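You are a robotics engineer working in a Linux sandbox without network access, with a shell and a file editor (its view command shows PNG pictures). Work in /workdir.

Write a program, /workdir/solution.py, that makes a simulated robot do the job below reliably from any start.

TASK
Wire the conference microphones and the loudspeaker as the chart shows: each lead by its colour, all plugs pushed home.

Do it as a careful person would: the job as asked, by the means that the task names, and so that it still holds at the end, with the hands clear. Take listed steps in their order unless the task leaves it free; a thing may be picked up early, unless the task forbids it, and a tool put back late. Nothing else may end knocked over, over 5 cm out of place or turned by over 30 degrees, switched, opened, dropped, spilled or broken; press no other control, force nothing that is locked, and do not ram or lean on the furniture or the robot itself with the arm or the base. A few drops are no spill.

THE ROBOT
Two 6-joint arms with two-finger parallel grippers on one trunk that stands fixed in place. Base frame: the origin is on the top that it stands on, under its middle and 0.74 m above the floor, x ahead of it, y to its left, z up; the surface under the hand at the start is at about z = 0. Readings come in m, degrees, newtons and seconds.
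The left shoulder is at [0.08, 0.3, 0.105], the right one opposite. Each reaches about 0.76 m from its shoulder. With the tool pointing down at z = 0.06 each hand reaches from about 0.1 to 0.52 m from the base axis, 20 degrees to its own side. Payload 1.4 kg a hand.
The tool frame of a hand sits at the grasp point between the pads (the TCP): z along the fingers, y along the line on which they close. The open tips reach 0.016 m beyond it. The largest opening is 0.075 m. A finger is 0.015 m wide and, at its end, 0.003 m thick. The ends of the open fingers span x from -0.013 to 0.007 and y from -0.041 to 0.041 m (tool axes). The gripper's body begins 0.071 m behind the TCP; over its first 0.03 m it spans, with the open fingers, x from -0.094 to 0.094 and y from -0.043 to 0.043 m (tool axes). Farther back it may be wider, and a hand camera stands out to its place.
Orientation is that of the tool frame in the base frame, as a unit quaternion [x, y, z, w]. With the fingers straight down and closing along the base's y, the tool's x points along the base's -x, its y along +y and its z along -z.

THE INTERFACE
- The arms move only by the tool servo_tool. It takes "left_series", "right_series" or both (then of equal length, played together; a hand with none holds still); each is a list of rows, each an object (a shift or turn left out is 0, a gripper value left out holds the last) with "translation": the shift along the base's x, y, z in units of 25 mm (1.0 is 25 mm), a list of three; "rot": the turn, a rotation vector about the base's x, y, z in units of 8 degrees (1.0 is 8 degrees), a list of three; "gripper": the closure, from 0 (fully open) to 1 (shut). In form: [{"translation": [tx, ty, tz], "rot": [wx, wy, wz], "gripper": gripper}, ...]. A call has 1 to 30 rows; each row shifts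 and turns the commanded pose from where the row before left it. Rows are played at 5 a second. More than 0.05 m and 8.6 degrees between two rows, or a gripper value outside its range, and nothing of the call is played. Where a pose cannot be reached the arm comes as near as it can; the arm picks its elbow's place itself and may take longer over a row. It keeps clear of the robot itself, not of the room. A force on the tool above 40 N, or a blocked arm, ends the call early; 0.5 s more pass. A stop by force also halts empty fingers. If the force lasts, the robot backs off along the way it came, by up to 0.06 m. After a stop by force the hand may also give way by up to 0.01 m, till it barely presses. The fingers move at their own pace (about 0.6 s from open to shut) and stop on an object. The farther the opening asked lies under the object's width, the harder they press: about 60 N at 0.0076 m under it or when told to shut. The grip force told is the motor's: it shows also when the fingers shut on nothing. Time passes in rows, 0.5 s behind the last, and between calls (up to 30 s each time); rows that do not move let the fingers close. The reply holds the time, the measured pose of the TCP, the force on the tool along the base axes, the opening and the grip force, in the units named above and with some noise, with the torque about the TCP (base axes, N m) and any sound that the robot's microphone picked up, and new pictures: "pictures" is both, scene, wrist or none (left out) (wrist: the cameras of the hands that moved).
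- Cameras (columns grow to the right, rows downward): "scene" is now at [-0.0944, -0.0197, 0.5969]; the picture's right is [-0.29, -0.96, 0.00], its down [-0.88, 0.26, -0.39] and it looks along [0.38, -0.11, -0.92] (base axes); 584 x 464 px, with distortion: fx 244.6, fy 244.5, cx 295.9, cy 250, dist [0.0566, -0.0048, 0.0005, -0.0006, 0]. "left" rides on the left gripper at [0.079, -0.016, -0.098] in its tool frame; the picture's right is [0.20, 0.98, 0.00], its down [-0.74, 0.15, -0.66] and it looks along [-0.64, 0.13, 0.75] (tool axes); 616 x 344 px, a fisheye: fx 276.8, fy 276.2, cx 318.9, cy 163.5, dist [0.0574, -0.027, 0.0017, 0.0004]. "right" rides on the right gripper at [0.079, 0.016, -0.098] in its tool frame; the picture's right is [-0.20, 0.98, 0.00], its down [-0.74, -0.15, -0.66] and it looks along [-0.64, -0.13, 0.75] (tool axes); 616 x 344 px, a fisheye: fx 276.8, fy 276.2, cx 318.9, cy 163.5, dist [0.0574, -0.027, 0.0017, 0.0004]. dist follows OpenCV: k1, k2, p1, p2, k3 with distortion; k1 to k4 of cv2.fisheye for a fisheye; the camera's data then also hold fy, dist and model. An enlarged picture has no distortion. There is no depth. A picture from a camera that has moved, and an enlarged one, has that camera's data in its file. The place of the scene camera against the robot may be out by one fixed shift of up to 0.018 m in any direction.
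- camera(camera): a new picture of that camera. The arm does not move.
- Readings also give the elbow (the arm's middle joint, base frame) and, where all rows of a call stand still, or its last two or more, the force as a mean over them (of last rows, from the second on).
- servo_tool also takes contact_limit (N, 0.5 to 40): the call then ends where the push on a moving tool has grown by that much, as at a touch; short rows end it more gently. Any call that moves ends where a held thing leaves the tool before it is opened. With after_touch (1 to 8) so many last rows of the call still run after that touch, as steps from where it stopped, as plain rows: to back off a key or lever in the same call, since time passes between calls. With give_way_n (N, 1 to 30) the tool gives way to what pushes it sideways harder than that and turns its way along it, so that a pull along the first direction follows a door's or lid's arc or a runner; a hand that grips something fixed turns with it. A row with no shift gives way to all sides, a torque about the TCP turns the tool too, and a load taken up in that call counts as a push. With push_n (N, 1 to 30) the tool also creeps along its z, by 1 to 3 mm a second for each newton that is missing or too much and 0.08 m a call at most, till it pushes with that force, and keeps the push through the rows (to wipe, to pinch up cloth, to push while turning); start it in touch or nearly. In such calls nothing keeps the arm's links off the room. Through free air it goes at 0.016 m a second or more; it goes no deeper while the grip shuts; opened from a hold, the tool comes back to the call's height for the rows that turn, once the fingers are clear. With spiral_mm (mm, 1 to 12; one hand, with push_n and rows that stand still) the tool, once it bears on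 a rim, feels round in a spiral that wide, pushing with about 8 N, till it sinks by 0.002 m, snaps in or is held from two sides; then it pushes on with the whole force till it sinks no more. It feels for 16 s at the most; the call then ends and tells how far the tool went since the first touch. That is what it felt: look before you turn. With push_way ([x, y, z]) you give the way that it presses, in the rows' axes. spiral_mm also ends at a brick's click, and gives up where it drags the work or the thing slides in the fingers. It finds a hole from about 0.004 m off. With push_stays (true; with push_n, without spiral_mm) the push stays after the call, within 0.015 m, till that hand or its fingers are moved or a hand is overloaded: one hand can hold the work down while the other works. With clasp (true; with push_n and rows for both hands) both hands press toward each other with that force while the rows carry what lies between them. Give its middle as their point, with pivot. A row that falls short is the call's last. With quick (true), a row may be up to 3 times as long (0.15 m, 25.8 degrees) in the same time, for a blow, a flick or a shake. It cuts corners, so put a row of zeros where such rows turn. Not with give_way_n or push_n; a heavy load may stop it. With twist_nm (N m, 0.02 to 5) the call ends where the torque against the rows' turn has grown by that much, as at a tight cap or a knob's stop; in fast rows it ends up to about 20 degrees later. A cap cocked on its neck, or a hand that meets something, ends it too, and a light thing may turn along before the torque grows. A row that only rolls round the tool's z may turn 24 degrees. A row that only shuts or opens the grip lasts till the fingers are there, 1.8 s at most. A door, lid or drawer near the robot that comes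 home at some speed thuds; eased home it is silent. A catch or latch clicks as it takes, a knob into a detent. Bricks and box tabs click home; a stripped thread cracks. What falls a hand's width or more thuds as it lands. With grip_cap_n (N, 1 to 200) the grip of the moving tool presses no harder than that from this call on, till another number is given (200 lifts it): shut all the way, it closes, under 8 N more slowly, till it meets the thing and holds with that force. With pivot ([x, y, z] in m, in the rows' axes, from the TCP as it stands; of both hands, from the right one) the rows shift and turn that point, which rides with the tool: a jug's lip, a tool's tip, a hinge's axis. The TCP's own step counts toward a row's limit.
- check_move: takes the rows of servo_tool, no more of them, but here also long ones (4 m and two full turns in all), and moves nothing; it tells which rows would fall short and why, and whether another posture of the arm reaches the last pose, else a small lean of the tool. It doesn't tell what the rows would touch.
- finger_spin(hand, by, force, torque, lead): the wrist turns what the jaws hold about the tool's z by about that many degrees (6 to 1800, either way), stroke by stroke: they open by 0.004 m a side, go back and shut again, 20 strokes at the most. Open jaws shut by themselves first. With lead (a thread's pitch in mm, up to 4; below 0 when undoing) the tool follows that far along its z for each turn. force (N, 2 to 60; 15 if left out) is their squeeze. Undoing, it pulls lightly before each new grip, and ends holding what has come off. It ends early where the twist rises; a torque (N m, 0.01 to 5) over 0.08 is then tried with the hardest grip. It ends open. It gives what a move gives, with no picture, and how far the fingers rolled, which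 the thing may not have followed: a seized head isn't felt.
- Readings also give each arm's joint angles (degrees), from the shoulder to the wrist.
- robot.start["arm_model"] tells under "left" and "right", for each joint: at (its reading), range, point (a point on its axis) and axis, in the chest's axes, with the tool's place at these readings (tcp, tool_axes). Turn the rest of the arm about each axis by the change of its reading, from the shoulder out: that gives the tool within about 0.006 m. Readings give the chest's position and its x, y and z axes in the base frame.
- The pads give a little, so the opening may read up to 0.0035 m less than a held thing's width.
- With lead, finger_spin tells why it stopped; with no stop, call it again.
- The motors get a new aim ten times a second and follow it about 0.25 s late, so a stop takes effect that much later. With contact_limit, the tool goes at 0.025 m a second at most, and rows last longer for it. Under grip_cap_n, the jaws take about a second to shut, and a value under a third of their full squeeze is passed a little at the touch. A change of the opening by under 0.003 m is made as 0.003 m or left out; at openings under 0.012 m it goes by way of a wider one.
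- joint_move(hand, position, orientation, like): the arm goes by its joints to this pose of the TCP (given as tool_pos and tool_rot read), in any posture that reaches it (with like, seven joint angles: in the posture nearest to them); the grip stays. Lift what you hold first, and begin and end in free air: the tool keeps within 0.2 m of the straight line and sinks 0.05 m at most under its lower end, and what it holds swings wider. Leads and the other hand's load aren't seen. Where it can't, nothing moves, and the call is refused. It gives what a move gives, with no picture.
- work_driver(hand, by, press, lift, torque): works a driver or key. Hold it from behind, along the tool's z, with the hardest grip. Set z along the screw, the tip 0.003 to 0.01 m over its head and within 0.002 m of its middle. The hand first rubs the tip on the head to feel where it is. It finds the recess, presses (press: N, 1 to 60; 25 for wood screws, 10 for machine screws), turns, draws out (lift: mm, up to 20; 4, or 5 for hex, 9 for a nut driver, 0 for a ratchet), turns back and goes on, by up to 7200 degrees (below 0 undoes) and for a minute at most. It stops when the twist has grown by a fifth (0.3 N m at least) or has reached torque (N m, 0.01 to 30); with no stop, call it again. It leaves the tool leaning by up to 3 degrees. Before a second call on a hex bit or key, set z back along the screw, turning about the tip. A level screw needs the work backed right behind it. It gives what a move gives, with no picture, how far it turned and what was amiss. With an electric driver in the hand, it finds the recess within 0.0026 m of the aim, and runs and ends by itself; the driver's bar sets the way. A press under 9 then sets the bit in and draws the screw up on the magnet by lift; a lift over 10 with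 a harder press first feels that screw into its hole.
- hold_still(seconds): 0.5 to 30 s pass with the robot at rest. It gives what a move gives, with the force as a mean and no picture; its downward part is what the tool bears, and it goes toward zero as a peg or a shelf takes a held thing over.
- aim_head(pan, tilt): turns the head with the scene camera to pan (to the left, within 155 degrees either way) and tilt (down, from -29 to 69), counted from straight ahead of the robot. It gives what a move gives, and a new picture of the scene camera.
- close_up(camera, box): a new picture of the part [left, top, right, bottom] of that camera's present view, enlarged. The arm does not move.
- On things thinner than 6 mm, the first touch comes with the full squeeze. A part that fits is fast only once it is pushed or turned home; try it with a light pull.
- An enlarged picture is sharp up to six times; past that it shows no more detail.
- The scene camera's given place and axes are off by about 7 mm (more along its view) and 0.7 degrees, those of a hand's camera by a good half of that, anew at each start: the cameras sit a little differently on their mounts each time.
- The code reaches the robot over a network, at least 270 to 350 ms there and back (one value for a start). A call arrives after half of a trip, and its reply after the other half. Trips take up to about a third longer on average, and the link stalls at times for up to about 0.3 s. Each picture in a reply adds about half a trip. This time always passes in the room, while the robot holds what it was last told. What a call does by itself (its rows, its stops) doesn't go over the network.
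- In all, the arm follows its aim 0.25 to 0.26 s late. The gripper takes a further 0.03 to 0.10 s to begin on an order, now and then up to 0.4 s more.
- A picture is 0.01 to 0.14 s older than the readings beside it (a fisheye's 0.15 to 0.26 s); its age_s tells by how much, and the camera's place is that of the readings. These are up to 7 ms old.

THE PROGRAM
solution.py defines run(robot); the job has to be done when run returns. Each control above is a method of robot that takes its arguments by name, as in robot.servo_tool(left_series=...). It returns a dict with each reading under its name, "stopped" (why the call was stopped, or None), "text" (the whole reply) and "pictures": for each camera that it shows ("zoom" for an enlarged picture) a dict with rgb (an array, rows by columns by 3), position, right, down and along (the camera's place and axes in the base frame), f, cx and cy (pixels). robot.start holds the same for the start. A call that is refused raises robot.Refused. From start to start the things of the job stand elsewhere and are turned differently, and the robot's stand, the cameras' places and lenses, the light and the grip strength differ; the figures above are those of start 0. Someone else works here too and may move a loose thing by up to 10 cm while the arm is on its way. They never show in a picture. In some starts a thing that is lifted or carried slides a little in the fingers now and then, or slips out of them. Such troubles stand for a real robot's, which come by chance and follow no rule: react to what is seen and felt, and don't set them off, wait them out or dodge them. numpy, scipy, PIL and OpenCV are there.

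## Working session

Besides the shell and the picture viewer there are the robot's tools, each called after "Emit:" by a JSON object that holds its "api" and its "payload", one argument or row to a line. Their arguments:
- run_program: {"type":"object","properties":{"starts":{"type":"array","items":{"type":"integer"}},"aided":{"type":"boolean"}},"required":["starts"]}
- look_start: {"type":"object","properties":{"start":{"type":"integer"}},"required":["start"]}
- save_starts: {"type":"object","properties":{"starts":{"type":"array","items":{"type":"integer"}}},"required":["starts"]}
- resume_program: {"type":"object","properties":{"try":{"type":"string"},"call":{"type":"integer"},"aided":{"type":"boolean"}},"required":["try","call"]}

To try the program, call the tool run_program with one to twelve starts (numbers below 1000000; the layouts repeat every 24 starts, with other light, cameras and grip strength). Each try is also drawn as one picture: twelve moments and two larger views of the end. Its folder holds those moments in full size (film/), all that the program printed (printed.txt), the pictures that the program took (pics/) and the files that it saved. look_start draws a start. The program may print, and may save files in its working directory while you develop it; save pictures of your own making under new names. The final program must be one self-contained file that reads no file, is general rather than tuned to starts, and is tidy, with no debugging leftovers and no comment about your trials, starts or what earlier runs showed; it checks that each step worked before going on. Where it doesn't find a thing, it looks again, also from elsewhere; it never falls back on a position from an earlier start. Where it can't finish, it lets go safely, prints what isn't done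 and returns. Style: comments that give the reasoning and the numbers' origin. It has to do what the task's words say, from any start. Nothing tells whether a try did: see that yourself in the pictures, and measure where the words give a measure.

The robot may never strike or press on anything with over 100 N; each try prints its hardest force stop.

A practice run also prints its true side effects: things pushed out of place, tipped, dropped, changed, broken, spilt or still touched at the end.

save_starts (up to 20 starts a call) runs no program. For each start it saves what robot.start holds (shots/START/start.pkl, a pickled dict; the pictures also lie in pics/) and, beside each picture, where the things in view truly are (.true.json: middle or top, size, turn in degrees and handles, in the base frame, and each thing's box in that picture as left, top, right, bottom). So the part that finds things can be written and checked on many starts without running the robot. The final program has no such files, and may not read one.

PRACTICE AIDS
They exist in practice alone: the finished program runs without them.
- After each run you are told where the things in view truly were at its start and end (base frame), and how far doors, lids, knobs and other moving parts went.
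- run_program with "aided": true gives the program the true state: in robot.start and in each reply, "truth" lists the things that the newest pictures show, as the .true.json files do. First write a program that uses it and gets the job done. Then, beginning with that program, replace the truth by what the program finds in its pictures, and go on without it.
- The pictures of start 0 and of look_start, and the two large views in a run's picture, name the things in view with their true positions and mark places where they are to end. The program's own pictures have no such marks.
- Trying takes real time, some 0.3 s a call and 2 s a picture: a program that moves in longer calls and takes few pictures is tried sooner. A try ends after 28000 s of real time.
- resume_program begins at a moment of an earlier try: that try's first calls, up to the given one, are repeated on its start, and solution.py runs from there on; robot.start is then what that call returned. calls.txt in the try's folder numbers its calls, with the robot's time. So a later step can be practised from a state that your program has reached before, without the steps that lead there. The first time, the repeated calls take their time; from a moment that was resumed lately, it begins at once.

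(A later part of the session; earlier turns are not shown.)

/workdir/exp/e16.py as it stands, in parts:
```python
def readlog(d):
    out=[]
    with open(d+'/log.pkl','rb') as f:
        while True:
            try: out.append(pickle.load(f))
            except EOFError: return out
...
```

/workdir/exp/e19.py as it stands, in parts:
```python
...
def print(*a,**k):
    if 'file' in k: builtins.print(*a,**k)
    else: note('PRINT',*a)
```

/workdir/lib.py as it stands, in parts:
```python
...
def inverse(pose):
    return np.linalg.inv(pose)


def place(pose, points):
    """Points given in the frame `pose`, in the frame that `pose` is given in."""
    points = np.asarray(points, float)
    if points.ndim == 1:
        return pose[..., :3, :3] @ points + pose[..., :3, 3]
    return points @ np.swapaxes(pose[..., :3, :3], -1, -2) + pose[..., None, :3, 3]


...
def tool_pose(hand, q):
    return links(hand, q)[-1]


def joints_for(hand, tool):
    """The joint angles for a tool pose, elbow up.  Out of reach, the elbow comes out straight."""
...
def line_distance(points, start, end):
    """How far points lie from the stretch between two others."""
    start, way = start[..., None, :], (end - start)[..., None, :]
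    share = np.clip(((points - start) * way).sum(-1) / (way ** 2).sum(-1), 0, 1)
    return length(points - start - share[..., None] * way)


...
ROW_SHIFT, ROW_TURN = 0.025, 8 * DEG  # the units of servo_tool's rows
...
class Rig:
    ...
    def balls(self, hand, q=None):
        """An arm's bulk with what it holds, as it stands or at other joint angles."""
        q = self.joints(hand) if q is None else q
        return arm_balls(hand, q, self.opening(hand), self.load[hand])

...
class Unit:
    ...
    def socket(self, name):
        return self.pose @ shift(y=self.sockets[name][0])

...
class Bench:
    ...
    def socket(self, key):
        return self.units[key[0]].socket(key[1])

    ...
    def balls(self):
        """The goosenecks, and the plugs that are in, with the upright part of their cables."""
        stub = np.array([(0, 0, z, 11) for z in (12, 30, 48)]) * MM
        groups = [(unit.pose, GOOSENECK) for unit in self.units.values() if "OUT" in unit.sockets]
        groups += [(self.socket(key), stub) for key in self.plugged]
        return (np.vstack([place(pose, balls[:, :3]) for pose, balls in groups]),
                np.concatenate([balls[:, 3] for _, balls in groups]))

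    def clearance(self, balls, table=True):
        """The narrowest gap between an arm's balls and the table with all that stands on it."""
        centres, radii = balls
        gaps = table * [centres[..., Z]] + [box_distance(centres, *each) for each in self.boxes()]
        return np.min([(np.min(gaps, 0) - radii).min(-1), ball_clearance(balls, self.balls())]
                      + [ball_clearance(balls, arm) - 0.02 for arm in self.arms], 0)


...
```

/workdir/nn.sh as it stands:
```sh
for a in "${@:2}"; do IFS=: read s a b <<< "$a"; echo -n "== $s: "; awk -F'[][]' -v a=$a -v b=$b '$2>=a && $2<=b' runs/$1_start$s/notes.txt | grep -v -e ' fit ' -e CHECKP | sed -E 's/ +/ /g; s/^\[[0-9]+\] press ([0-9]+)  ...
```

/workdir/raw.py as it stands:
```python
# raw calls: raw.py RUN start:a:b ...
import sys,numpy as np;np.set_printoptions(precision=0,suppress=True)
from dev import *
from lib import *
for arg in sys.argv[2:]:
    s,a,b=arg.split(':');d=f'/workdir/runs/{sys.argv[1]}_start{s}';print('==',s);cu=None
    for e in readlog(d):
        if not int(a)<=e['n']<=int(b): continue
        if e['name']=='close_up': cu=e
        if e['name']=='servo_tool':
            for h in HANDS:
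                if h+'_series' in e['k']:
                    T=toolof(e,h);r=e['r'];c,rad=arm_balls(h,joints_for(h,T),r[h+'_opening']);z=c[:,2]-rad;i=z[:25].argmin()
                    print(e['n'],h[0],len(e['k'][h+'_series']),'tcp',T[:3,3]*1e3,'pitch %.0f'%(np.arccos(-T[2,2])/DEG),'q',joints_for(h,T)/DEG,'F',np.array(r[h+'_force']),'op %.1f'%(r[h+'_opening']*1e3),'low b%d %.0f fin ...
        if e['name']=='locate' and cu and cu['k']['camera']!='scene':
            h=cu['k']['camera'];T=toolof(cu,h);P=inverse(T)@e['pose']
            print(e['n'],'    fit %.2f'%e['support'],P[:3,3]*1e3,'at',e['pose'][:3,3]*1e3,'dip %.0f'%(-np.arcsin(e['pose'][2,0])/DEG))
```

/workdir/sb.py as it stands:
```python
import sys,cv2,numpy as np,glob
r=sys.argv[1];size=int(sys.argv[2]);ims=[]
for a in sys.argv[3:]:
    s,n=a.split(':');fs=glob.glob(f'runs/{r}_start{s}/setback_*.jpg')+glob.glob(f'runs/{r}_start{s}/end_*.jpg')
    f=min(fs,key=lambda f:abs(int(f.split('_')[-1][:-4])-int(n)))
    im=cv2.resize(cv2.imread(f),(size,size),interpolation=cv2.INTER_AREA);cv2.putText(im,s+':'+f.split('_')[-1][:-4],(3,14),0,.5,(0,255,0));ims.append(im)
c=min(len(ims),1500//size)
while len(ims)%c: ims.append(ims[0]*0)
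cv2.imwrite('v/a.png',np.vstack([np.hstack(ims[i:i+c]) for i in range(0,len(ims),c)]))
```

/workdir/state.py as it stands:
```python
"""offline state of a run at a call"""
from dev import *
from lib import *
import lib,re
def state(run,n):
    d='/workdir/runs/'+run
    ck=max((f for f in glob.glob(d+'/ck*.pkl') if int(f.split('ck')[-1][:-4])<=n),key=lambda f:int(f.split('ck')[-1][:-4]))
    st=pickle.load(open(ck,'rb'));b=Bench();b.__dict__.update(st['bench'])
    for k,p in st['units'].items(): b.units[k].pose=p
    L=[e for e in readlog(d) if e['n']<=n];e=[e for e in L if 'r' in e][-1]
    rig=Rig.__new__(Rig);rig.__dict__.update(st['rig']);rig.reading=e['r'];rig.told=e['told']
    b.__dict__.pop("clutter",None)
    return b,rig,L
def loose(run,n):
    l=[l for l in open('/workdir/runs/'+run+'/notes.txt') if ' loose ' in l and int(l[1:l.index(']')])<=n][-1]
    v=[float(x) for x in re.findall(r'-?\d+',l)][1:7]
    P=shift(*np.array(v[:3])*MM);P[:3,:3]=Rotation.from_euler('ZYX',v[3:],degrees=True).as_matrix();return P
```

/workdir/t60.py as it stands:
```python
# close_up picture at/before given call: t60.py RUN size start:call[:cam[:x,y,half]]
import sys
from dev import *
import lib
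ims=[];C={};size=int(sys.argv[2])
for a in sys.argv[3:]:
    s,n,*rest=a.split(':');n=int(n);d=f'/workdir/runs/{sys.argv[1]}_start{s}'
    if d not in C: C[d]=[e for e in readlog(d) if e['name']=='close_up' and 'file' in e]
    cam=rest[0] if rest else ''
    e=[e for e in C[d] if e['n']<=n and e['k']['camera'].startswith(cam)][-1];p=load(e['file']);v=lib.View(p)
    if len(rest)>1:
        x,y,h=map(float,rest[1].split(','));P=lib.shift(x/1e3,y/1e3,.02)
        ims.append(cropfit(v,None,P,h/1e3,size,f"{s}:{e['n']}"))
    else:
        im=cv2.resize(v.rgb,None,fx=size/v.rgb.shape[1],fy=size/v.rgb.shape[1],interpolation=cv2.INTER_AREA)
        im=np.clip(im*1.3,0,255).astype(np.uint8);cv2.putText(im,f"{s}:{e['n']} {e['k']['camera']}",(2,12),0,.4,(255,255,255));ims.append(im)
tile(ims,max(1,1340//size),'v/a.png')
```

```bash
cd /workdir; python raw.py 048 486:293:317; python t60.py 048 440 486:280:s 486:299:r 486:303:r 486:308:r 486:314:l 486:326:l 486:340:s; ls runs/048_start486 runs/048_start486/film
```

```text
== 486
293 l 2 tcp [308.  343.3  16.3] pitch 17 q [ 11.4  -3.8 133.1  36.9 -10.  -31.4] F [ 0.3  1.2 -0.5] op 13.6 low b0 45 fing -0  
294 l 8 tcp [309.4 344.1  67.7] pitch 17 q [ 11.5  -7.7 124.1  49.5 -10.  -31.3] F [1.5 0.6 0. ] op 13.6 low b0 45 fing 51  
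295 l 18 tcp [262.  142.6 130. ] pitch 43 q [-26.7 -28.9 131.3  42.5 -26.5 -37.7] F [0.5 0.2 0.2] op 13.6 low b0 45 fing 115  
296 r 22 tcp [269.6  42.4 190.3] pitch 67 q [ 33.9   9.7 112.4  23.1  62.1 -84.3] F [ 0.6 -0.1  1.1] op 60.3 low b0 45 fing 132  
297     fit 0.66 [-6.8  6.4 87.5] at [254.9 122.2 156.2] dip -21
297     fit 0.44 [-47.1  -1.7 168. ] at [258.1 187.   93.3] dip -21
297     fit 0.67 [-6.9  6.4 87.5] at [254.9 122.1 156.2] dip -21
298 r 6 tcp [270.3  72.6 177. ] pitch 69 q [ 37.8  12.3 116.    6.2  59.6 -95.5] F [-0.6 -0.2 -0.8] op 27.3 low b0 45 fing 127  
299     fit 0.66 [ 0.4 -6.3 55.5] at [252.5 120.  153.5] dip -20
299     fit 0.64 [ 0.5 -6.3 55.3] at [252.5 119.9 153.6] dip -20
300 r 4 tcp [269.3  66.6 173.3] pitch 69 q [ 37.   12.5 116.    7.6  60.7 -91.2] F [-2.2  0.2 -0.1] op 27.3 low b0 45 fing 124  
301     fit 0.64 [ 3.8 -0.7 60. ] at [250.6 120.4 154.1] dip -21
301     fit 0.63 [ 3.8 -0.7 60. ] at [250.7 120.4 154.1] dip -21
302 r 6 tcp [258.9  85.8 168.4] pitch 69 q [ 40.5  13.3 117.4   1.2  58.3 -97.3] F [-1.8 -0.8 -0.2] op 27.3 low b0 45 fing 118  
303     fit 0.66 [-2.4 -0.6 39.4] at [250.2 120.9 152.6] dip -20
303     fit 0.66 [-2.4 -0.7 39.4] at [250.2 120.9 152.6] dip -20
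304 r 4 tcp [261.9  88.2 168.2] pitch 70 q [ 40.4  14.5 116.4   0.9  59.  -96.9] F [ 0.2 -0.7  2.2] op 27.3 low b0 45 fing 118  
305     fit 0.62 [-1.3 -3.5 37. ] at [251.  120.  152.3] dip -20
305     fit 0.63 [-1.3 -3.5 37.1] at [251.  120.1 152.2] dip -20
306 r 4 tcp [263.4  78.5 161.4] pitch 70 q [ 39.   14.4 117.5   2.3  60.  -95.4] F [ 0.6  0.  -0.2] op 27.3 low b0 45 fing 111  
307 r 5 tcp [261.   86.7 165.1] pitch 70 q [ 40.3  14.4 117.4  -0.3  59.  -97. ] F [-0.5 -0.4 -0.1] op 27.3 low b0 45 fing 114  
308     fit 0.61 [ 1.5 -0.7 36.7] at [250.  119.6 153.1] dip -20
308     fit 0.62 [ 1.4 -0.7 36.8] at [250.  119.7 153. ] dip -20
309 r 2 tcp [260.9  86.7 165. ] pitch 70 q [ 40.3  14.4 117.5  -0.4  58.9 -97.2] F [ 2.1  0.5 -1.2] op 4.9 low b0 45 fing 122  
310 l 2 tcp [261.9 142.6 129.7] pitch 43 q [-26.7 -28.8 131.2  42.6 -26.4 -37.7] F [-0.7  0.4 -0.3] op 33.6 low b0 45 fing 114  
311 l 9 tcp [247.4 180.5 175.9] pitch 43 q [-16.5 -32.9 122.   60.1 -32.2 -47.4] F [ 0.5 -0.5  0.9] op 33.6 low b0 45 fing 160  
312 r 12 tcp [259.2  94.7 127.2] pitch 84 q [ 42.4  22.1 134.9 -56.7  51.1 -97.8] F [-0.6 -0.7 -0.6] op 4.9 low b0 45 fing 91  
313 l 30 tcp [249.8 192.4 148.1] pitch 60 q [ 17.9 -11.7 137.5  65.6 -59.6  50.8] F [ 1.6 -0.2  1.3] op 59.4 low b0 45 fing 100  
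314 l 5 tcp [249.2 192.5 145. ] pitch 64 q [ 19.7 -10.  141.   65.7 -63.2  56.7] F [-1.1 -2.4 -0.2] op 59.4 low b0 45 fing 93  
315     fit 0.91 [-20.7  -9.1  74.6] at [274.8 136.8  96.8] dip -9
316 l 8 tcp [268.8 164.  108. ] pitch 67 q [  9.9  -5.9 149.2  34.5 -67.2  78.1] F [-2.1 -2.  -0.2] op 26.4 low b18 35 fing 55  
317     fit 0.81 [-2.3 -4.5 30.7] at [278.9 137.6  95.1] dip -9
runs/048_start486:
calls.txt
ck107.pkl
ck140.pkl
ck165.pkl
ck218.pkl
ck256.pkl
ck28.pkl
ck281.pkl
ck359.pkl
ck391.pkl
ck415.pkl
ck434.pkl
ck453.pkl
ck469.pkl
ck488.pkl
ck549.pkl
ck581.pkl
ck602.pkl
ck645.pkl
ck653.pkl
ck661.pkl
ck669.pkl
end_677.jpg
f
film
film.png
fit_031_1.jpg
fit_031_2.jpg
fit_031_3.jpg
fit_033_4.jpg
fit_035_5.jpg
fit_035_6.jpg
fit_040_7.jpg
fit_042_8.jpg
fit_044_9.jpg
fit_046_10.jpg
fit_053_11.jpg
fit_055_12.jpg
fit_057_13.jpg
fit_059_14.jpg
fit_061_15.jpg
fit_092_16.jpg
fit_092_17.jpg
fit_092_18.jpg
fit_092_19.jpg
fit_092_20.jpg
fit_094_21.jpg
fit_096_22.jpg
fit_099_23.jpg
fit_101_24.jpg
fit_103_25.jpg
fit_109_26.jpg
fit_109_27.jpg
fit_112_28.jpg
fit_114_29.jpg
fit_114_30.jpg
fit_116_31.jpg
fit_116_32.jpg
fit_118_33.jpg
fit_118_34.jpg
fit_120_35.jpg
fit_120_36.jpg
fit_130_37.jpg
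fit_132_38.jpg
fit_134_39.jpg
fit_136_40.jpg
fit_142_41.jpg
fit_145_42.jpg
fit_147_43.jpg
fit_149_44.jpg
fit_151_45.jpg
fit_151_46.jpg
fit_153_47.jpg
fit_153_48.jpg
fit_168_49.jpg
fit_168_50.jpg
fit_168_51.jpg
fit_170_52.jpg
fit_172_53.jpg
fit_177_54.jpg
fit_177_55.jpg
fit_177_56.jpg
fit_179_57.jpg
fit_181_58.jpg
fit_183_59.jpg
fit_190_60.jpg
fit_192_61.jpg
fit_194_62.jpg
fit_196_63.jpg
fit_201_64.jpg
fit_211_65.jpg
fit_211_66.jpg
fit_211_67.jpg
fit_211_68.jpg
fit_213_69.jpg
fit_215_70.jpg
fit_219_71.jpg
fit_222_72.jpg
fit_222_73.jpg
fit_224_74.jpg
fit_224_75.jpg
fit_226_76.jpg
fit_226_77.jpg
fit_228_78.jpg
fit_228_79.jpg
fit_230_80.jpg
fit_230_81.jpg
fit_232_82.jpg
fit_232_83.jpg
fit_234_84.jpg
fit_234_85.jpg
fit_244_86.jpg
fit_246_87.jpg
fit_248_88.jpg
fit_250_89.jpg
fit_252_90.jpg
fit_258_91.jpg
fit_258_92.jpg
fit_261_93.jpg
fit_261_94.jpg
fit_263_95.jpg
fit_265_96.jpg
fit_265_97.jpg
fit_267_98.jpg
fit_269_100.jpg
fit_269_99.jpg
fit_284_101.jpg
fit_284_102.jpg
fit_284_103.jpg
fit_284_104.jpg
fit_286_105.jpg
fit_288_106.jpg
fit_290_107.jpg
fit_292_108.jpg
fit_297_109.jpg
fit_297_110.jpg
fit_297_111.jpg
fit_299_112.jpg
fit_299_113.jpg
fit_301_114.jpg
fit_301_115.jpg
fit_303_116.jpg
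fit_303_117.jpg
fit_305_118.jpg
fit_305_119.jpg
fit_308_120.jpg
fit_308_121.jpg
fit_315_122.jpg
fit_317_123.jpg
fit_319_124.jpg
fit_321_125.jpg
fit_321_126.jpg
fit_321_127.jpg
fit_323_128.jpg
fit_323_129.jpg
fit_326_130.jpg
fit_332_131.jpg
fit_342_132.jpg
fit_342_133.jpg
fit_342_134.jpg
fit_342_135.jpg
fit_342_136.jpg
fit_344_137.jpg
fit_344_138.jpg
fit_344_139.jpg
fit_346_140.jpg
fit_346_141.jpg
fit_348_142.jpg
fit_348_143.jpg
fit_350_144.jpg
fit_350_145.jpg
fit_353_146.jpg
fit_353_147.jpg
fit_356_148.jpg
fit_356_149.jpg
fit_360_150.jpg
fit_360_151.jpg
fit_363_152.jpg
fit_363_153.jpg
fit_365_154.jpg
fit_365_155.jpg
fit_367_156.jpg
fit_367_157.jpg
fit_369_158.jpg
fit_369_159.jpg
fit_379_160.jpg
fit_379_161.jpg
fit_379_162.jpg
fit_381_163.jpg
fit_381_164.jpg
fit_381_165.jpg
fit_383_166.jpg
fit_383_167.jpg
fit_385_168.jpg
fit_385_169.jpg
fit_387_170.jpg
fit_387_171.jpg
fit_394_172.jpg
fit_394_173.jpg
fit_397_174.jpg
fit_397_175.jpg
fit_399_176.jpg
fit_399_177.jpg
fit_401_178.jpg
fit_401_179.jpg
fit_403_180.jpg
fit_403_181.jpg
fit_427_182.jpg
fit_427_183.jpg
fit_427_184.jpg
fit_427_185.jpg
fit_427_186.jpg
fit_427_187.jpg
fit_427_188.jpg
fit_446_189.jpg
fit_446_190.jpg
fit_446_191.jpg
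fit_446_192.jpg
fit_446_193.jpg
fit_446_194.jpg
fit_481_195.jpg
fit_481_196.jpg
fit_481_197.jpg
fit_481_198.jpg
fit_481_199.jpg
fit_481_200.jpg
fit_481_201.jpg
fit_491_202.jpg
fit_491_203.jpg
fit_491_204.jpg
fit_493_205.jpg
fit_495_206.jpg
fit_497_207.jpg
fit_499_208.jpg
fit_504_209.jpg
fit_506_210.jpg
fit_508_211.jpg
fit_510_212.jpg
fit_517_213.jpg
fit_519_214.jpg
fit_521_215.jpg
fit_523_216.jpg
fit_529_217.jpg
fit_540_218.jpg
fit_540_219.jpg
fit_540_220.jpg
fit_540_221.jpg
fit_540_222.jpg
fit_542_223.jpg
fit_542_224.jpg
fit_544_225.jpg
fit_546_226.jpg
fit_546_227.jpg
fit_550_228.jpg
fit_550_229.jpg
fit_553_230.jpg
fit_555_231.jpg
fit_557_232.jpg
fit_559_233.jpg
fit_559_234.jpg
fit_569_235.jpg
fit_571_236.jpg
fit_573_237.jpg
fit_575_238.jpg
fit_577_239.jpg
fit_583_240.jpg
fit_583_241.jpg
fit_586_242.jpg
fit_586_243.jpg
fit_588_244.jpg
fit_588_245.jpg
fit_590_246.jpg
fit_590_247.jpg
fit_614_248.jpg
fit_614_249.jpg
fit_614_250.jpg
fit_614_251.jpg
fit_614_252.jpg
fit_614_253.jpg
fit_616_254.jpg
fit_616_255.jpg
fit_616_256.jpg
fit_618_257.jpg
fit_620_258.jpg
fit_623_259.jpg
fit_626_260.jpg
fit_628_261.jpg
fit_630_262.jpg
fit_630_263.jpg
fit_633_264.jpg
fit_636_265.jpg
fit_636_266.jpg
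fit_636_267.jpg
log.pkl
notes.txt
pics
printed.txt
setback_428.jpg
setback_447.jpg
setback_464.jpg
setback_482.jpg
setback_637.jpg
setback_647.jpg
setback_655.jpg
setback_663.jpg
setback_671.jpg
solution.py

runs/048_start486/film:
00_0s.png
01_47s.png
02_100s.png
03_169s.png
04_339s.png
05_533s.png
06_870s.png
07_1078s.png
08_1193s.png
09_1302s.png
10_1606s.png
11_1744s.png
```

View /workdir/v/a.png

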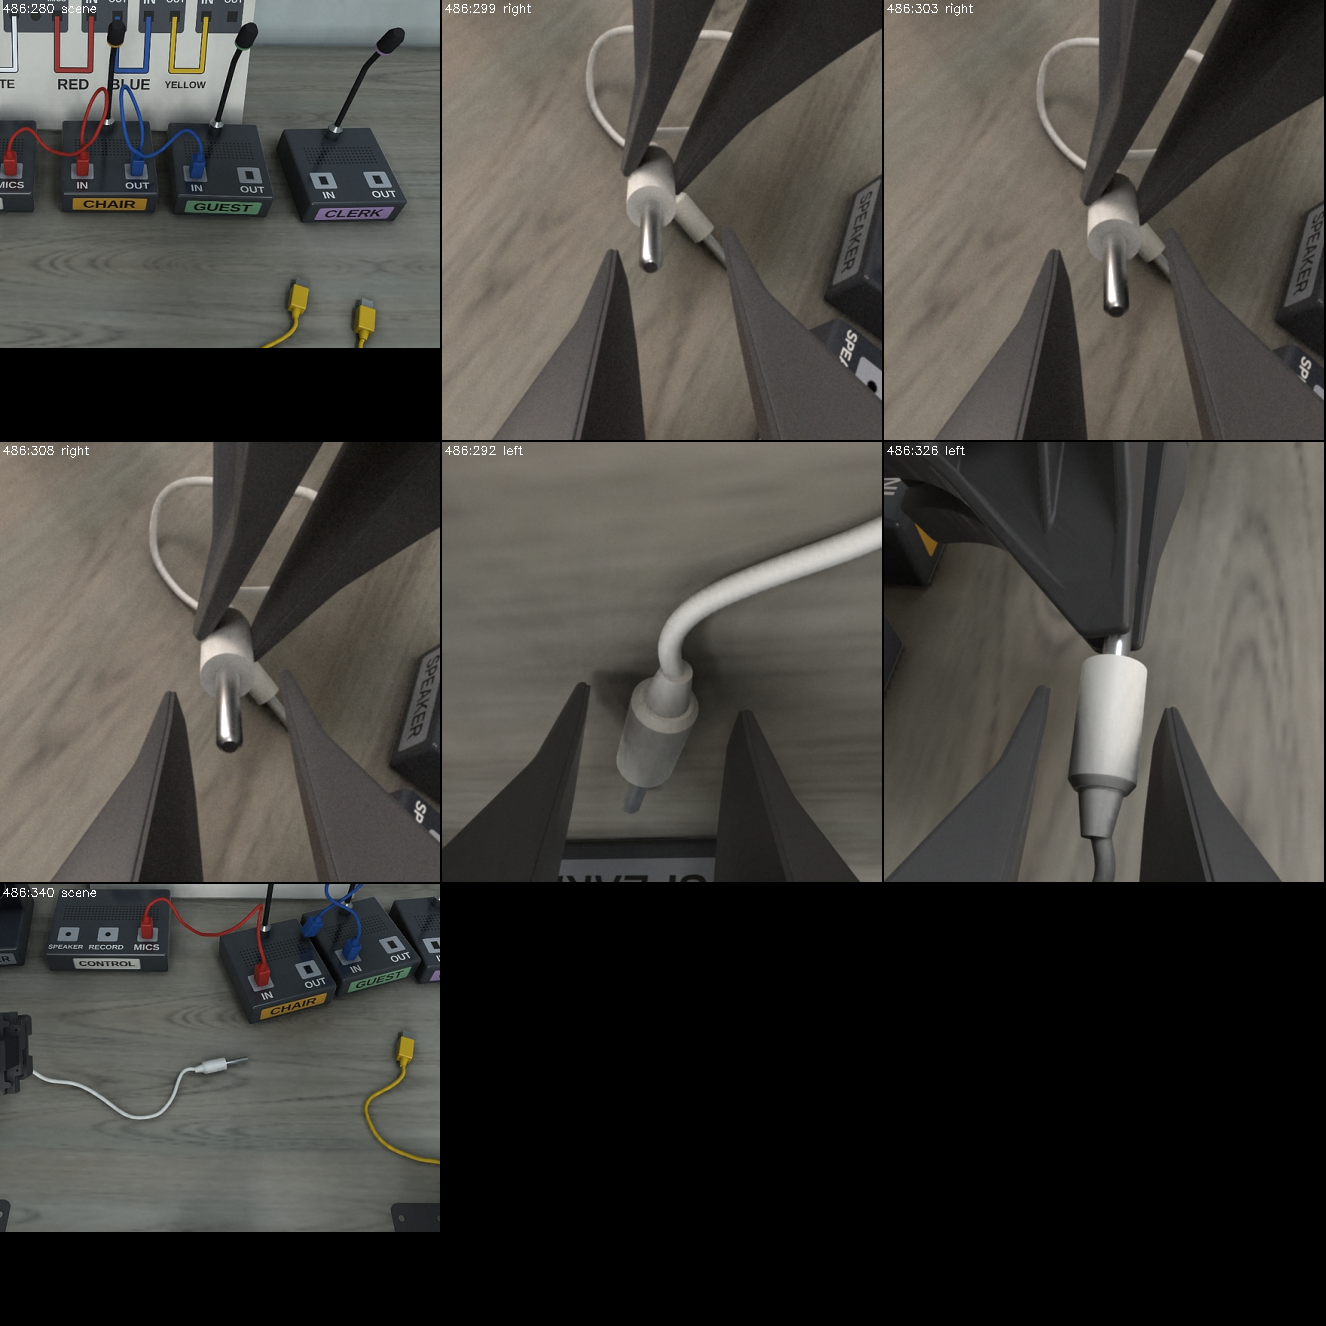

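```bash
cd /workdir; cat > t80.py <<'E'
from state import *
np.set_printoptions(suppress=True,precision=0,linewidth=150)
for n in (296,309,312,328,329):
    b,rig,L=state('048_start486',n)
    c,r=rig.balls('right')
    S=b.socket(('CHAIR','OUT'))
    loc=place(inverse(S),c)
    d=np.hypot(loc[:,0],loc[:,1])-r
    print(n,S[:3,3]*1e3)
    for i in np.argsort(d)[:4]: print('   ',i,loc[i]*1e3,r[i]*1e3,d[i]*1e3)
    print(b.clearance((c,r))*1e3)
E
python t80.py; python - <<'E'
import cv2,numpy as np
ims=[cv2.imread(f'/workdir/runs/048_start486/film/{f}') for f in ('05_533s.png','06_870s.png')]
print(ims[0].shape)
cv2.imwrite('/workdir/v/a.png',np.hstack(ims))
E
```

```text
296 [433. -81.  42.]
    11 [-60.  -9. 205.] 38.0 22.537457093471602
    10 [-80. -23. 235.] 36.00000000000001 47.54678902587672
    12 [-86. -27. 183.] 38.0 51.73713507040279
    13 [-97.   9. 167.] 36.00000000000001 61.49293625226922
45.0
309 [433. -81.  42.]
    11 [-77.  32. 179.] 38.0 45.228201443376655
    12 [-96.  15. 151.] 38.0 59.40411494132795
    10 [-101.   11.  203.] 36.00000000000001 65.3069390474717
    13 [-107.   52.  137.] 36.00000000000001 83.17712705028683
45.0
312 [433. -81.  42.]
    11 [-115.   16.  129.] 38.0 78.24149612796721
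    12 [-120.   12.   92.] 38.0 82.73226781156595
    13 [-123.   52.   87.] 36.00000000000001 97.93272350147727
    20 [-89.  94.  98.] 22.0 106.96840124536597
45.0
328 [433. -81.  42.]
    11 [-115.   16.  129.] 38.0 78.42654173242883
    12 [-120.   12.   92.] 38.0 82.90421452080469
    13 [-123.   52.   87.] 36.00000000000001 98.03473671476371
    20 [-89.  94.  98.] 22.0 106.96819961954377
45.0
329 [433. -81.  42.]
    20 [-85.  35. 102.] 22.0 69.65816549374848
    18 [-79.  50.  93.] 20.0 73.43245718360676
    11 [-109.  -42.  134.] 38.0 78.6426124438219
    17 [-90.  45.  55.] 20.0 80.12071597841845
45.0
(400, 640, 3)
```

View /workdir/v/a.png

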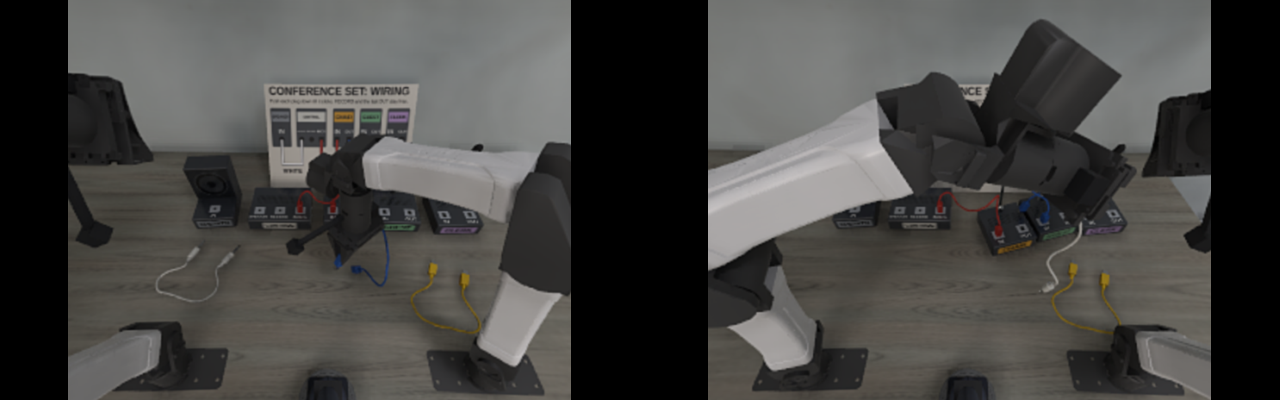

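```bash
cd /workdir; cat exp/dbg.py | head -80; cat > t80.py <<'E'
from state import *
np.set_printoptions(suppress=True,precision=0,linewidth=150)
b,rig,L=state('048_start486',329)
e=[e for e in readlog('/workdir/runs/048_start486') if e['n']==330][0]
T=tool_pose('right',rig.told['right'])
S=b.socket(('CHAIR','OUT'))
for row in e['k']['right_series']:
    T=T.copy();T[:3,3]+=np.array(row['translation'])*ROW_SHIFT
    T[:3,:3]=Rotation.from_rotvec(np.array(row.get('rot',[0,0,0]))*ROW_TURN).as_matrix()@T[:3,:3]
    c,r=rig.balls('right',joints_for('right',T))
    loc=place(inverse(S),c)
    d=line_distance(loc,np.zeros(3),np.array([0,0,.15]))-r
    i=d.argmin()
    print(T[:3,3]*1e3,i,loc[i]*1e3,round(d[i]*1e3),round(b.clearance((c,r))*1e3))
E
python t80.py
```

```text
import pickle,time
np.set_printoptions(precision=1,suppress=True,linewidth=200)
LOG=[]
_logf=None
def dump(e):
    global _logf
    if _logf is None: _logf=open('log.pkl','wb')
    pickle.dump(e,_logf);_logf.flush()
def note(*a):
    with open('notes.txt','a') as f: print('[%d]'%len(LOG),*a,file=f)
_call=Rig.call
def _c(s,control,**k):
    r=_call(s,control,**k)
    e=dict(name=control,k=k,told={h:q.copy() for h,q in s.told.items()},r={a:b for a,b in s.reading.items() if a!='pictures'},pics=list(r['pictures']),mount=dict(s.mount),truth=r.get('truth'))
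    LOG.append(control);e['n']=len(LOG);dump(e)
    known=('t','left_','right_','chest','head','stopped','text','pictures','truth')
    ex={a:b for a,b in r.items() if not (a in known or a.startswith(known[1:5]) or 'joints allow' in a or 'stops so far' in a)}
    if control=='servo_tool' and (ex or r['stopped']): note('EXTRA',r['stopped'],ex)
    return r
Rig.call=_c
_follow=Rig.follow
def _f(s,paths,*a,**k):
    q0={h:s.joints(h) for h in paths};lag=dict(s.lag)
    if len(paths)>1: note('travel_together',len(paths['left']),'rows')
    try: _follow(s,paths,*a,**k)
    finally:
        for hand,path in paths.items(): dump(dict(name='follow',n=len(LOG),hand=hand,q0=q0[hand],path=path,q1=s.joints(hand),lag=lag[hand]))
Rig.follow=_f
import os,sys
_NP=[0]
def _draw(view,shape,pose,text,covers=(),half=.04,size=300):
    c=view.pixels(pose[:3,3]);h=half*view.scale(pose[:3,3])
    if isinstance(shape,(Unit,Chart)) or h>view.size[0]/2: c=view.size/2;h=view.size[0]/2
    k=size/(2*h);off=c-h
    im=cv2.warpAffine(cv2.GaussianBlur(view.rgb,(0,0),max(.3,.3/k)),np.array([[k,0,(-off[0]+.5)*k-.5],[0,k,(-off[1]+.5)*k-.5]]),(size,size))
    im=np.clip(im*1.25,0,255).astype(np.uint8)
    P,n,_=shape.outline(view,pose);H=hidden(view,place(pose,P),covers)
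    for p,hh in zip((view.pixels(place(pose,P))-off+.5)*k-.5,H):
        x,y=int(round(p[0])),int(round(p[1]))
        if 0<=x<size and 0<=y<size: im[y,x]=(255,0,255) if hh else (0,255,0)
    cv2.putText(im,text,(2,12),0,.45,(255,255,255))
    os.makedirs('f',exist_ok=True);_NP[0]+=1
    cv2.imwrite('fit_%03d_%d.jpg'%(len(LOG),_NP[0]),im[:,:,::-1],[cv2.IMWRITE_JPEG_QUALITY,95,cv2.IMWRITE_JPEG_SAMPLING_FACTOR,cv2.IMWRITE_JPEG_SAMPLING_FACTOR_444])
U6=np.repeat([MM,DEG],3)
_locate=locate
def locate(view,shape,guesses,doubt,reach,covers=(),*a,**k):
    f=_locate(view,shape,guesses,doubt,reach,covers,*a,**k)
    dump(dict(name='locate',n=len(LOG),shape=getattr(shape,'colour',None) or getattr(shape,'name','CHART'),guesses=guesses,doubt=doubt,reach=reach,covers=covers,cam=view.pose,pose=f.pose,support=f.support,by=sys._getframe(1).f_code.co_name))
    if view.eye[0]>0:
        _draw(view,shape,f.pose,'%d %.2f'%(len(LOG),f.support),covers)
        note('  fit %.2f'%f.support,to_vector(inverse(guesses[0])@f.pose)/U6)
    return f
def wrapm(cls,name,show=False):
    fn=getattr(cls,name)
    def w(s,*a,**k):
        note(name,*[x for x in a if isinstance(x,(str,tuple))],'t=%.0f'%s.rig.reading['t'])
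        r=fn(s,*a,**k)
        if show: note('  ->',r)
        return r
    setattr(cls,name,w)
def checkpoint(job,**extra):
    d=lambda o:{k:v for k,v in o.__dict__.items() if k not in('rig','bench','robot','units','hands','lookout','plug')}
    st=dict(rig=d(job.rig),units={n:u.pose for n,u in job.bench.units.items()},bench=d(job.bench),job=d(job),hands=d(job.hands),lookout=d(job.lookout),plug=job.hands.plug and job.hands.plug.colour,extra=extra)
    pickle.dump(st,open('ck%d.pkl'%len(LOG),'wb'));note('CHECKPOINT')
def restore(robot,file):
    st=pickle.load(open(file,'rb'));job=Job.__new__(Job);job.rig=Rig.__new__(Rig);job.rig.__dict__.update(st['rig']);job.rig.robot=robot
    job.bench=Bench();job.bench.__dict__.update(st['bench']);job.__dict__.update(st['job'])
    job.hands=Hands(job.rig,job.bench);job.lookout=Lookout(job.rig,job.bench);job.hands.__dict__.update(st['hands']);job.lookout.__dict__.update(st['lookout'])
    job.hands.plug=st['plug'] and Plug(st['plug'])
    for n,p in st['units'].items(): job.bench.units[n].pose=p
    LOG.extend([0]*int(file.split('ck')[-1][:-4]))
    return job,st['extra']
for _n in ('pass_to','let_go','lay_down','lay_out'): wrapm(Hands,_n)
_pick=Hands.pick
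def _pk(s,pick,plan):
    g=pick.grasp;note('pick',pick.hand,pick.part,'cost %.1f lean %d'%(pick.cost,round(np.arctan2(g[0,2],-g[0,0])/DEG)),'t=%.0f'%s.rig.reading['t']);return _pick(s,pick,plan)
Hands.pick=_pk
def eul(p): return '%s(%d,%d,%d)'%(np.round(p[:3,3]*1e3).astype(int),*Rotation.from_matrix(p[:3,:3]).as_euler('ZYX',degrees=True))
_take=Hands.take
def _t(s,hand,pose,part):
[295.  35. 149.] 20 [-63.  26. 130.] 46 45
[318.  30. 159.] 18 [-38.  31. 139.] 29 41
[339.  23. 169.] 17 [-27.  13. 119.] 10 45
[358.  13. 180.] 17 [-13.  -2. 138.] -6 38
[375.   0. 191.] 17 [ -3. -17. 159.] -1 39
[390. -14. 202.] 51 [-19.  -4. 160.] 8 45
[402. -32. 214.] 49 [-11.  -2. 172.] 15 38
[411. -51. 226.] 44 [ -7.  10. 173.] 22 35
[416. -72. 238.] 39 [ -8.  10. 175.] 26 44
[418. -94. 250.] 39 [ -5. -14. 187.] 38 45
[ 416. -118.  262.] 39 [ -6. -40. 199.] 62 45
[ 411. -142.  274.] 39 [-11. -67. 212.] 90 45
[ 402. -167.  285.] 25 [-25. -64. 244.] 114 45
[ 389. -192.  295.] 25 [-37. -89. 252.] 139 45
[ 372. -217.  305.] 25 [ -53. -115.  260.] 166 45
[ 352. -241.  315.] 25 [ -72. -140.  268.] 194 45
[ 328. -264.  323.] 25 [ -96. -164.  274.] 225 45
[ 300. -286.  331.] 25 [-122. -187.  279.] 256 45
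[ 270. -306.  338.] 25 [-152. -208.  284.] 289 45
[ 270. -306.  338.] 25 [-152. -208.  284.] 289 45
[ 270. -306.  338.] 25 [-152. -208.  284.] 289 45
[ 280. -300.  331.] 25 [-143. -202.  278.] 276 45
```

```bash
cd /workdir; ./nn.sh 048 502:440:800; python raw.py 048 502:500:530
```

```text
== 502: [446] take right body 14.1 [-0.5 -1.6 8.2] lean 130 [446] let_go left t=1135 [450] landing [254 35 8](89,0,0) 0 [450] lay_out right t=1145 [458] RETRY no loose yellow plug is in sight @ loose_plugs<f [459] landing [300 27 8](88,0,0) 0 [459] lay_out right t=1182 [466] loose [175 -2 7](138,-3,-2) [466] pick left nose cost 3.1 lean -150 t=1215 [473] take left nose 10.6 [-25.2 -0.3 27.1] lean -150 [474] travel_together 19 rows [475] run t=1242 [476] tip [-54.5 -30.8 41.5] axis [-0.3 1.3] [479] tip [6.7 -1.3 4.3] axis [3.9 0.1] [481] tip [7. -1.2 0. ] axis [9.3 -0.2] [483] tip [-3.7 -0.1 -0. ] axis [-1.4 -0.4] [487] tip [-4.8 1.1 10.2] axis [-0.6 -0. ] [487] NOT HOME ('GUEST', 'OUT') t=1272 [490] tip [6. 2.1 9.5] axis [2.4 -0. ] [492] tip [5.3 1.1 4.8] axis [2.8 -0.1] [494] tip [6.8 -0. -0. ] axis [5.1 -0.2] [496] tip [-0.8 0.3 -2.7] axis [-0.3 -0. ] [498] EXTRA None {'heard': 'snap'} p20:58.8 [499] HOME ('GUEST', 'OUT') t=1300 [499] let_go right t=1300 [501] let_go right t=1305 [503] pass_to right body t=1310 [515] take right body 14.3 [-0.8 -1.5 10.5] lean 130 [515] let_go left t=1339 [518]  force on the tool passed its limit at 40 N (the readi [518] RETRY stopped in row 19 (right hand): the force on the [518] SETBACK stopped in row 19 (right hand): the force on t [519] PRINT Setback with the yellow lead: stopped in row 19  [520] lay_down right t=1351 [522] let_go right t=1361 [530] CONNECT yellow t=1372 [531] loose [301 -321 7](120,-5,-6) [531] pick left nose cost 10.7 lean -132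 t=1372 [533] RETRY the left hand cannot get at the yellow plug @ pi [533] SETBACK the left hand cannot get at the yellow plug [534] PRINT Setback with the yellow lead: the left hand cann [540] CONNECT yellow t=1396 [545] loose [300 -313 7](121,-5,-5) [545] pick left nose cost 9.2 lean -132 t=1410 [547] RETRY the left hand cannot get at the yellow plug @ pi [547] SETBACK the left hand cannot get at the yellow plug [549] PRINT Setback with the yellow lead: the left hand cann [555] CONNECT yellow t=1431 [565] loose [299 -313 7](121,-5,-4) [565] pick right body cost 10.6 lean 180 t=1448 [578] RETRY the plug has moved away from the right hand @ tr [578] SETBACK the plug has moved away from the right hand [579] PRINT Setback with the yellow lead: the plug has moved [579] let_go right t=1480 [581] EXTRA None {'the right forearm leant on something, up  [586] CONNECT yellow t=1491 [588] loose [322 -346 8](148,-5,-1) [588] pick right body cost 11.6 lean -170 t=1491 [604] RETRY the right hand does not get to the plug @ close_ [604] SETBACK the right hand does not get to the plug [605] PRINT Setback with the yellow lead: the right hand doe [605] let_go right t=1530 [612] CONNECT yellow t=1538 [614] loose [339 -354 8](149,-6,-1) [614] pick right body cost 10.0 lean -170 t=1538 [626] RETRY the plug has moved away from the right hand @ tr [626] SETBACK the plug has moved away from the right hand [627] PRINT Setback with the yellow lead: the plug has moved [627] let_go right t=1574 [634] CONNECT yellow t=1585 [644] loose [348 -360 9](160,-7,13) [644] pick right body cost 14.2 lean -160 t=1607 [653] EXTRA None {'the right forearm leant on something, up  [655] EXTRA None {'the right forearm leant on something, up  [660] RETRY the right hand does not get to the plug @ close_ [660] SETBACK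 the right hand does not get to the plug [661] PRINT Setback with the yellow lead: the right hand doe [661] let_go right t=1644 [668] REVIEW CLERK 12 mm 6 deg set() [668] CONNECT yellow t=1651 [678] loose [362 -363 7](164,-5,6) [678] pick right body cost 12.8 lean -150 t=1673 [689] take right body 14.3 [3.1 0. 10.6] lean -150 [690] pass_to left nose t=1703 [690] RETRY the hands cannot meet @ meet<pass_to<regrip<fetc [691] RETRY the hands cannot meet @ meet<pass_to<regrip<fetc [692] RETRY the hands cannot meet @ meet<pass_to<regrip<fetc [692] SETBACK the hands cannot meet [693] PRINT Setback with the yellow lead: the hands cannot m [693] lay_down right t=1703 [695] let_go right t=1733 [703] CONNECT yellow t=1742 [708] loose [314 -341 14](162,37,2) [708] pick right body cost 14.5 lean 160 t=1756 [724] RETRY the right hand does not get to the plug @ close_ [724] SETBACK the right hand does not get to the plug [726] PRINT Setback with the yellow lead: the right hand doe [726] let_go right t=1795 [733] CONNECT yellow t=1803 [743] loose [325 -328 7](-26,0,3) [743] pick right body cost 7.4 lean 10 t=1820 [754] take right body 14.3 [-1.7 1.3 13.1] lean 21 [755] pass_to left nose t=1855 [760] RETRY the plug has moved away from the left hand @ tra [760] let_go left t=1872 [772] RETRY the left camera does not show the yellow plug @  [772] let_go left t=1913 [782] RETRY the left camera does not show the yellow plug @  [782] SETBACK the left camera does not show the yellow plug [783] PRINT Setback with the yellow lead: the left camera do [783] let_go left t=1944 [785] lay_down right t=1956 [787] let_go right t=1968 [795] END 7 t=1976 [796] PRINT Not done: the yellow lead is not home in CLERK I 
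== 502
500 r 2 tcp [ 423.8 -287.9   62.4] pitch 40 q [  2.5  -2.1 127.6  14.9  -0.8   2. ] F [ 1.5  0.2 -1.4] op 34.1 low b0 45 fing 47  
501 r 13 tcp [ 362.1 -288.2  142.7] pitch 40 q [  3.3 -20.4 123.7  36.3  -1.6   1.3] F [-0.1  1.1  0.3] op 34.1 low b0 45 fing 127  
502 r 8 tcp [ 329.8 -289.   181.8] pitch 41 q [  3.7 -27.2 118.9  47.4  -1.9   1.2] F [-0.3 -0.2 -1.7] op 34.1 low b0 45 fing 167  
503 r 9 tcp [ 280.3 -297.9  333.7] pitch 51 q [  1.  -29.3  86.   72.7  -0.7  -0.5] F [ 0.   0.9 -0.1] op 34.1 low b0 45 fing 320  
504 l 22 tcp [ 326.4 -170.3  124.6] pitch 87 q [-70.5  31.4 123.9 -61.6  18.5 -97.2] F [-0.1  1.1 -0.2] op 10.6 low b0 45 fing 90  
505 r 27 tcp [ 310.8 -248.6  160.7] pitch 60 q [-28.6  -7.1 131.4  64.6  59.8 -77.6] F [-0.6  1.5 -1.4] op 60.1 low b0 45 fing 121  
506     fit 0.95 [-25.6  -9.8  76.1] at [ 323.8 -196.3  100.4] dip -10
507 r 8 tcp [ 310.7 -217.5  116.7] pitch 61 q [ -20.4  -17.9  152.2   28.6   60.  -110. ] F [-0.2  0.8 -0.6] op 27.3 low b0 45 fing 76  
508     fit 0.81 [-1.5  3.2 32.1] at [ 327.2 -195.3  100. ] dip -10
509 r 4 tcp [ 313.8 -218.3  114.7] pitch 61 q [ -20.3  -16.1  151.3   28.9   60.1 -110. ] F [-1.8  1.4 -0.6] op 27.3 low b0 45 fing 74  
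510     fit 0.86 [-0.3  0.6 30.3] at [ 327.2 -195.5   99.9] dip -11
511 r 6 tcp [ 324.6 -204.8  102.9] pitch 61 q [ -15.4  -13.4  153.1   17.9   58.3 -116.2] F [-0.7 -0.5  0.2] op 27.3 low b18 44 fing 63  
512     fit 0.82 [ 3.7 -2.  10.5] at [ 328.1 -194.2  101. ] dip -11
513 r 4 tcp [ 325.1 -203.1  106.7] pitch 61 q [ -15.1  -13.4  152.1   19.4   58.5 -115.8] F [-0.4  1.7  1.3] op 27.3 low b0 45 fing 67  
514     fit 0.65 [-0.7 -1.8 10.4] at [ 327.6 -194.5  101. ] dip -11
514     fit 0.83 [-0.8 -1.5 10.5] at [ 327.9 -194.6  100.9] dip -11
515 r 2 tcp [ 324.7 -202.8  106.9] pitch 61 q [ -15.1  -13.4  152.    19.8   58.6 -115.6] F [-0.6  0.4 -0.1] op 14.3 low b0 45 fing 67  
516 l 2 tcp [ 327.3 -169.1  124.4] pitch 87 q [-70.6  31.4 123.8 -61.6  19.2 -97.2] F [ 0.4 -0.3 -0.1] op 34.5 low b0 45 fing 78  
517 l 9 tcp [ 289.1 -123.1  122.3] pitch 86 q [-74.   23.6 138.3 -67.7  22.3 -97. ] F [-0.6 -0.4 -1.8] op 34.5 low b0 45 fing 76  
518 l 25 tcp [412.9 221.7 305.8] pitch 61 q [-17.8 -17.2  97.3  39.5   5.5 -23.4] F [-0.1  0.4  1.9] op 34.5 low b0 45 fing 287 stopped in row 19 (right hand): the force on  
520 l 9 tcp [287.4 297.3 327.6] pitch 51 q [ -2.7 -29.6  88.4  70.1   2.6  -0.4] F [ 0.  -0.8 -1. ] op 34.5 low b0 45 fing 314  
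521 r 14 tcp [ 298.3 -334.7   60.7] pitch 28 q [-37.   -5.7 134.3  53.9  27.5 -86.3] F [-0.1  0.1  0.3] op 14.3 low b0 45 fing 44  
522 r 10 tcp [ 297.7 -335.8   27.5] pitch 27 q [-37.   -1.2 138.5  45.6  26.9 -86. ] F [-0.4  0.6  0.1] op 14.3 low b18 33 fing 11  
523 r 2 tcp [ 297.7 -335.6   27.6] pitch 27 q [-36.9  -1.2 138.4  45.7  26.9 -85.9] F [-0.3 -0.1 -1.2] op 34.3 low b18 33 fing 11  
524 r 9 tcp [ 285.5 -360.7   80.6] pitch 27 q [-43.6  -5.1 128.5  62.4  25.9 -78.8] F [ 0.3 -0.3  0.6] op 34.3 low b0 45 fing 64  
525 r 27 tcp [ 277.4 -300.2  333.8] pitch 51 q [ -0.7 -29.7  85.9  73.2   1.    0.6] F [-0.1  0.3 -0.2] op 34.3 low b0 45 fing 321  
```

```bash
cd /workdir; ls runs/048_start502/setback* ; python sb.py 048 370 502:518 502:545 502:570 502:600 502:630 502:660 502:700 502:782
```

```text
runs/048_start502/setback_519.jpg
runs/048_start502/setback_534.jpg
runs/048_start502/setback_549.jpg
runs/048_start502/setback_579.jpg
runs/048_start502/setback_605.jpg
runs/048_start502/setback_627.jpg
runs/048_start502/setback_661.jpg
runs/048_start502/setback_693.jpg
runs/048_start502/setback_726.jpg
runs/048_start502/setback_783.jpg
```

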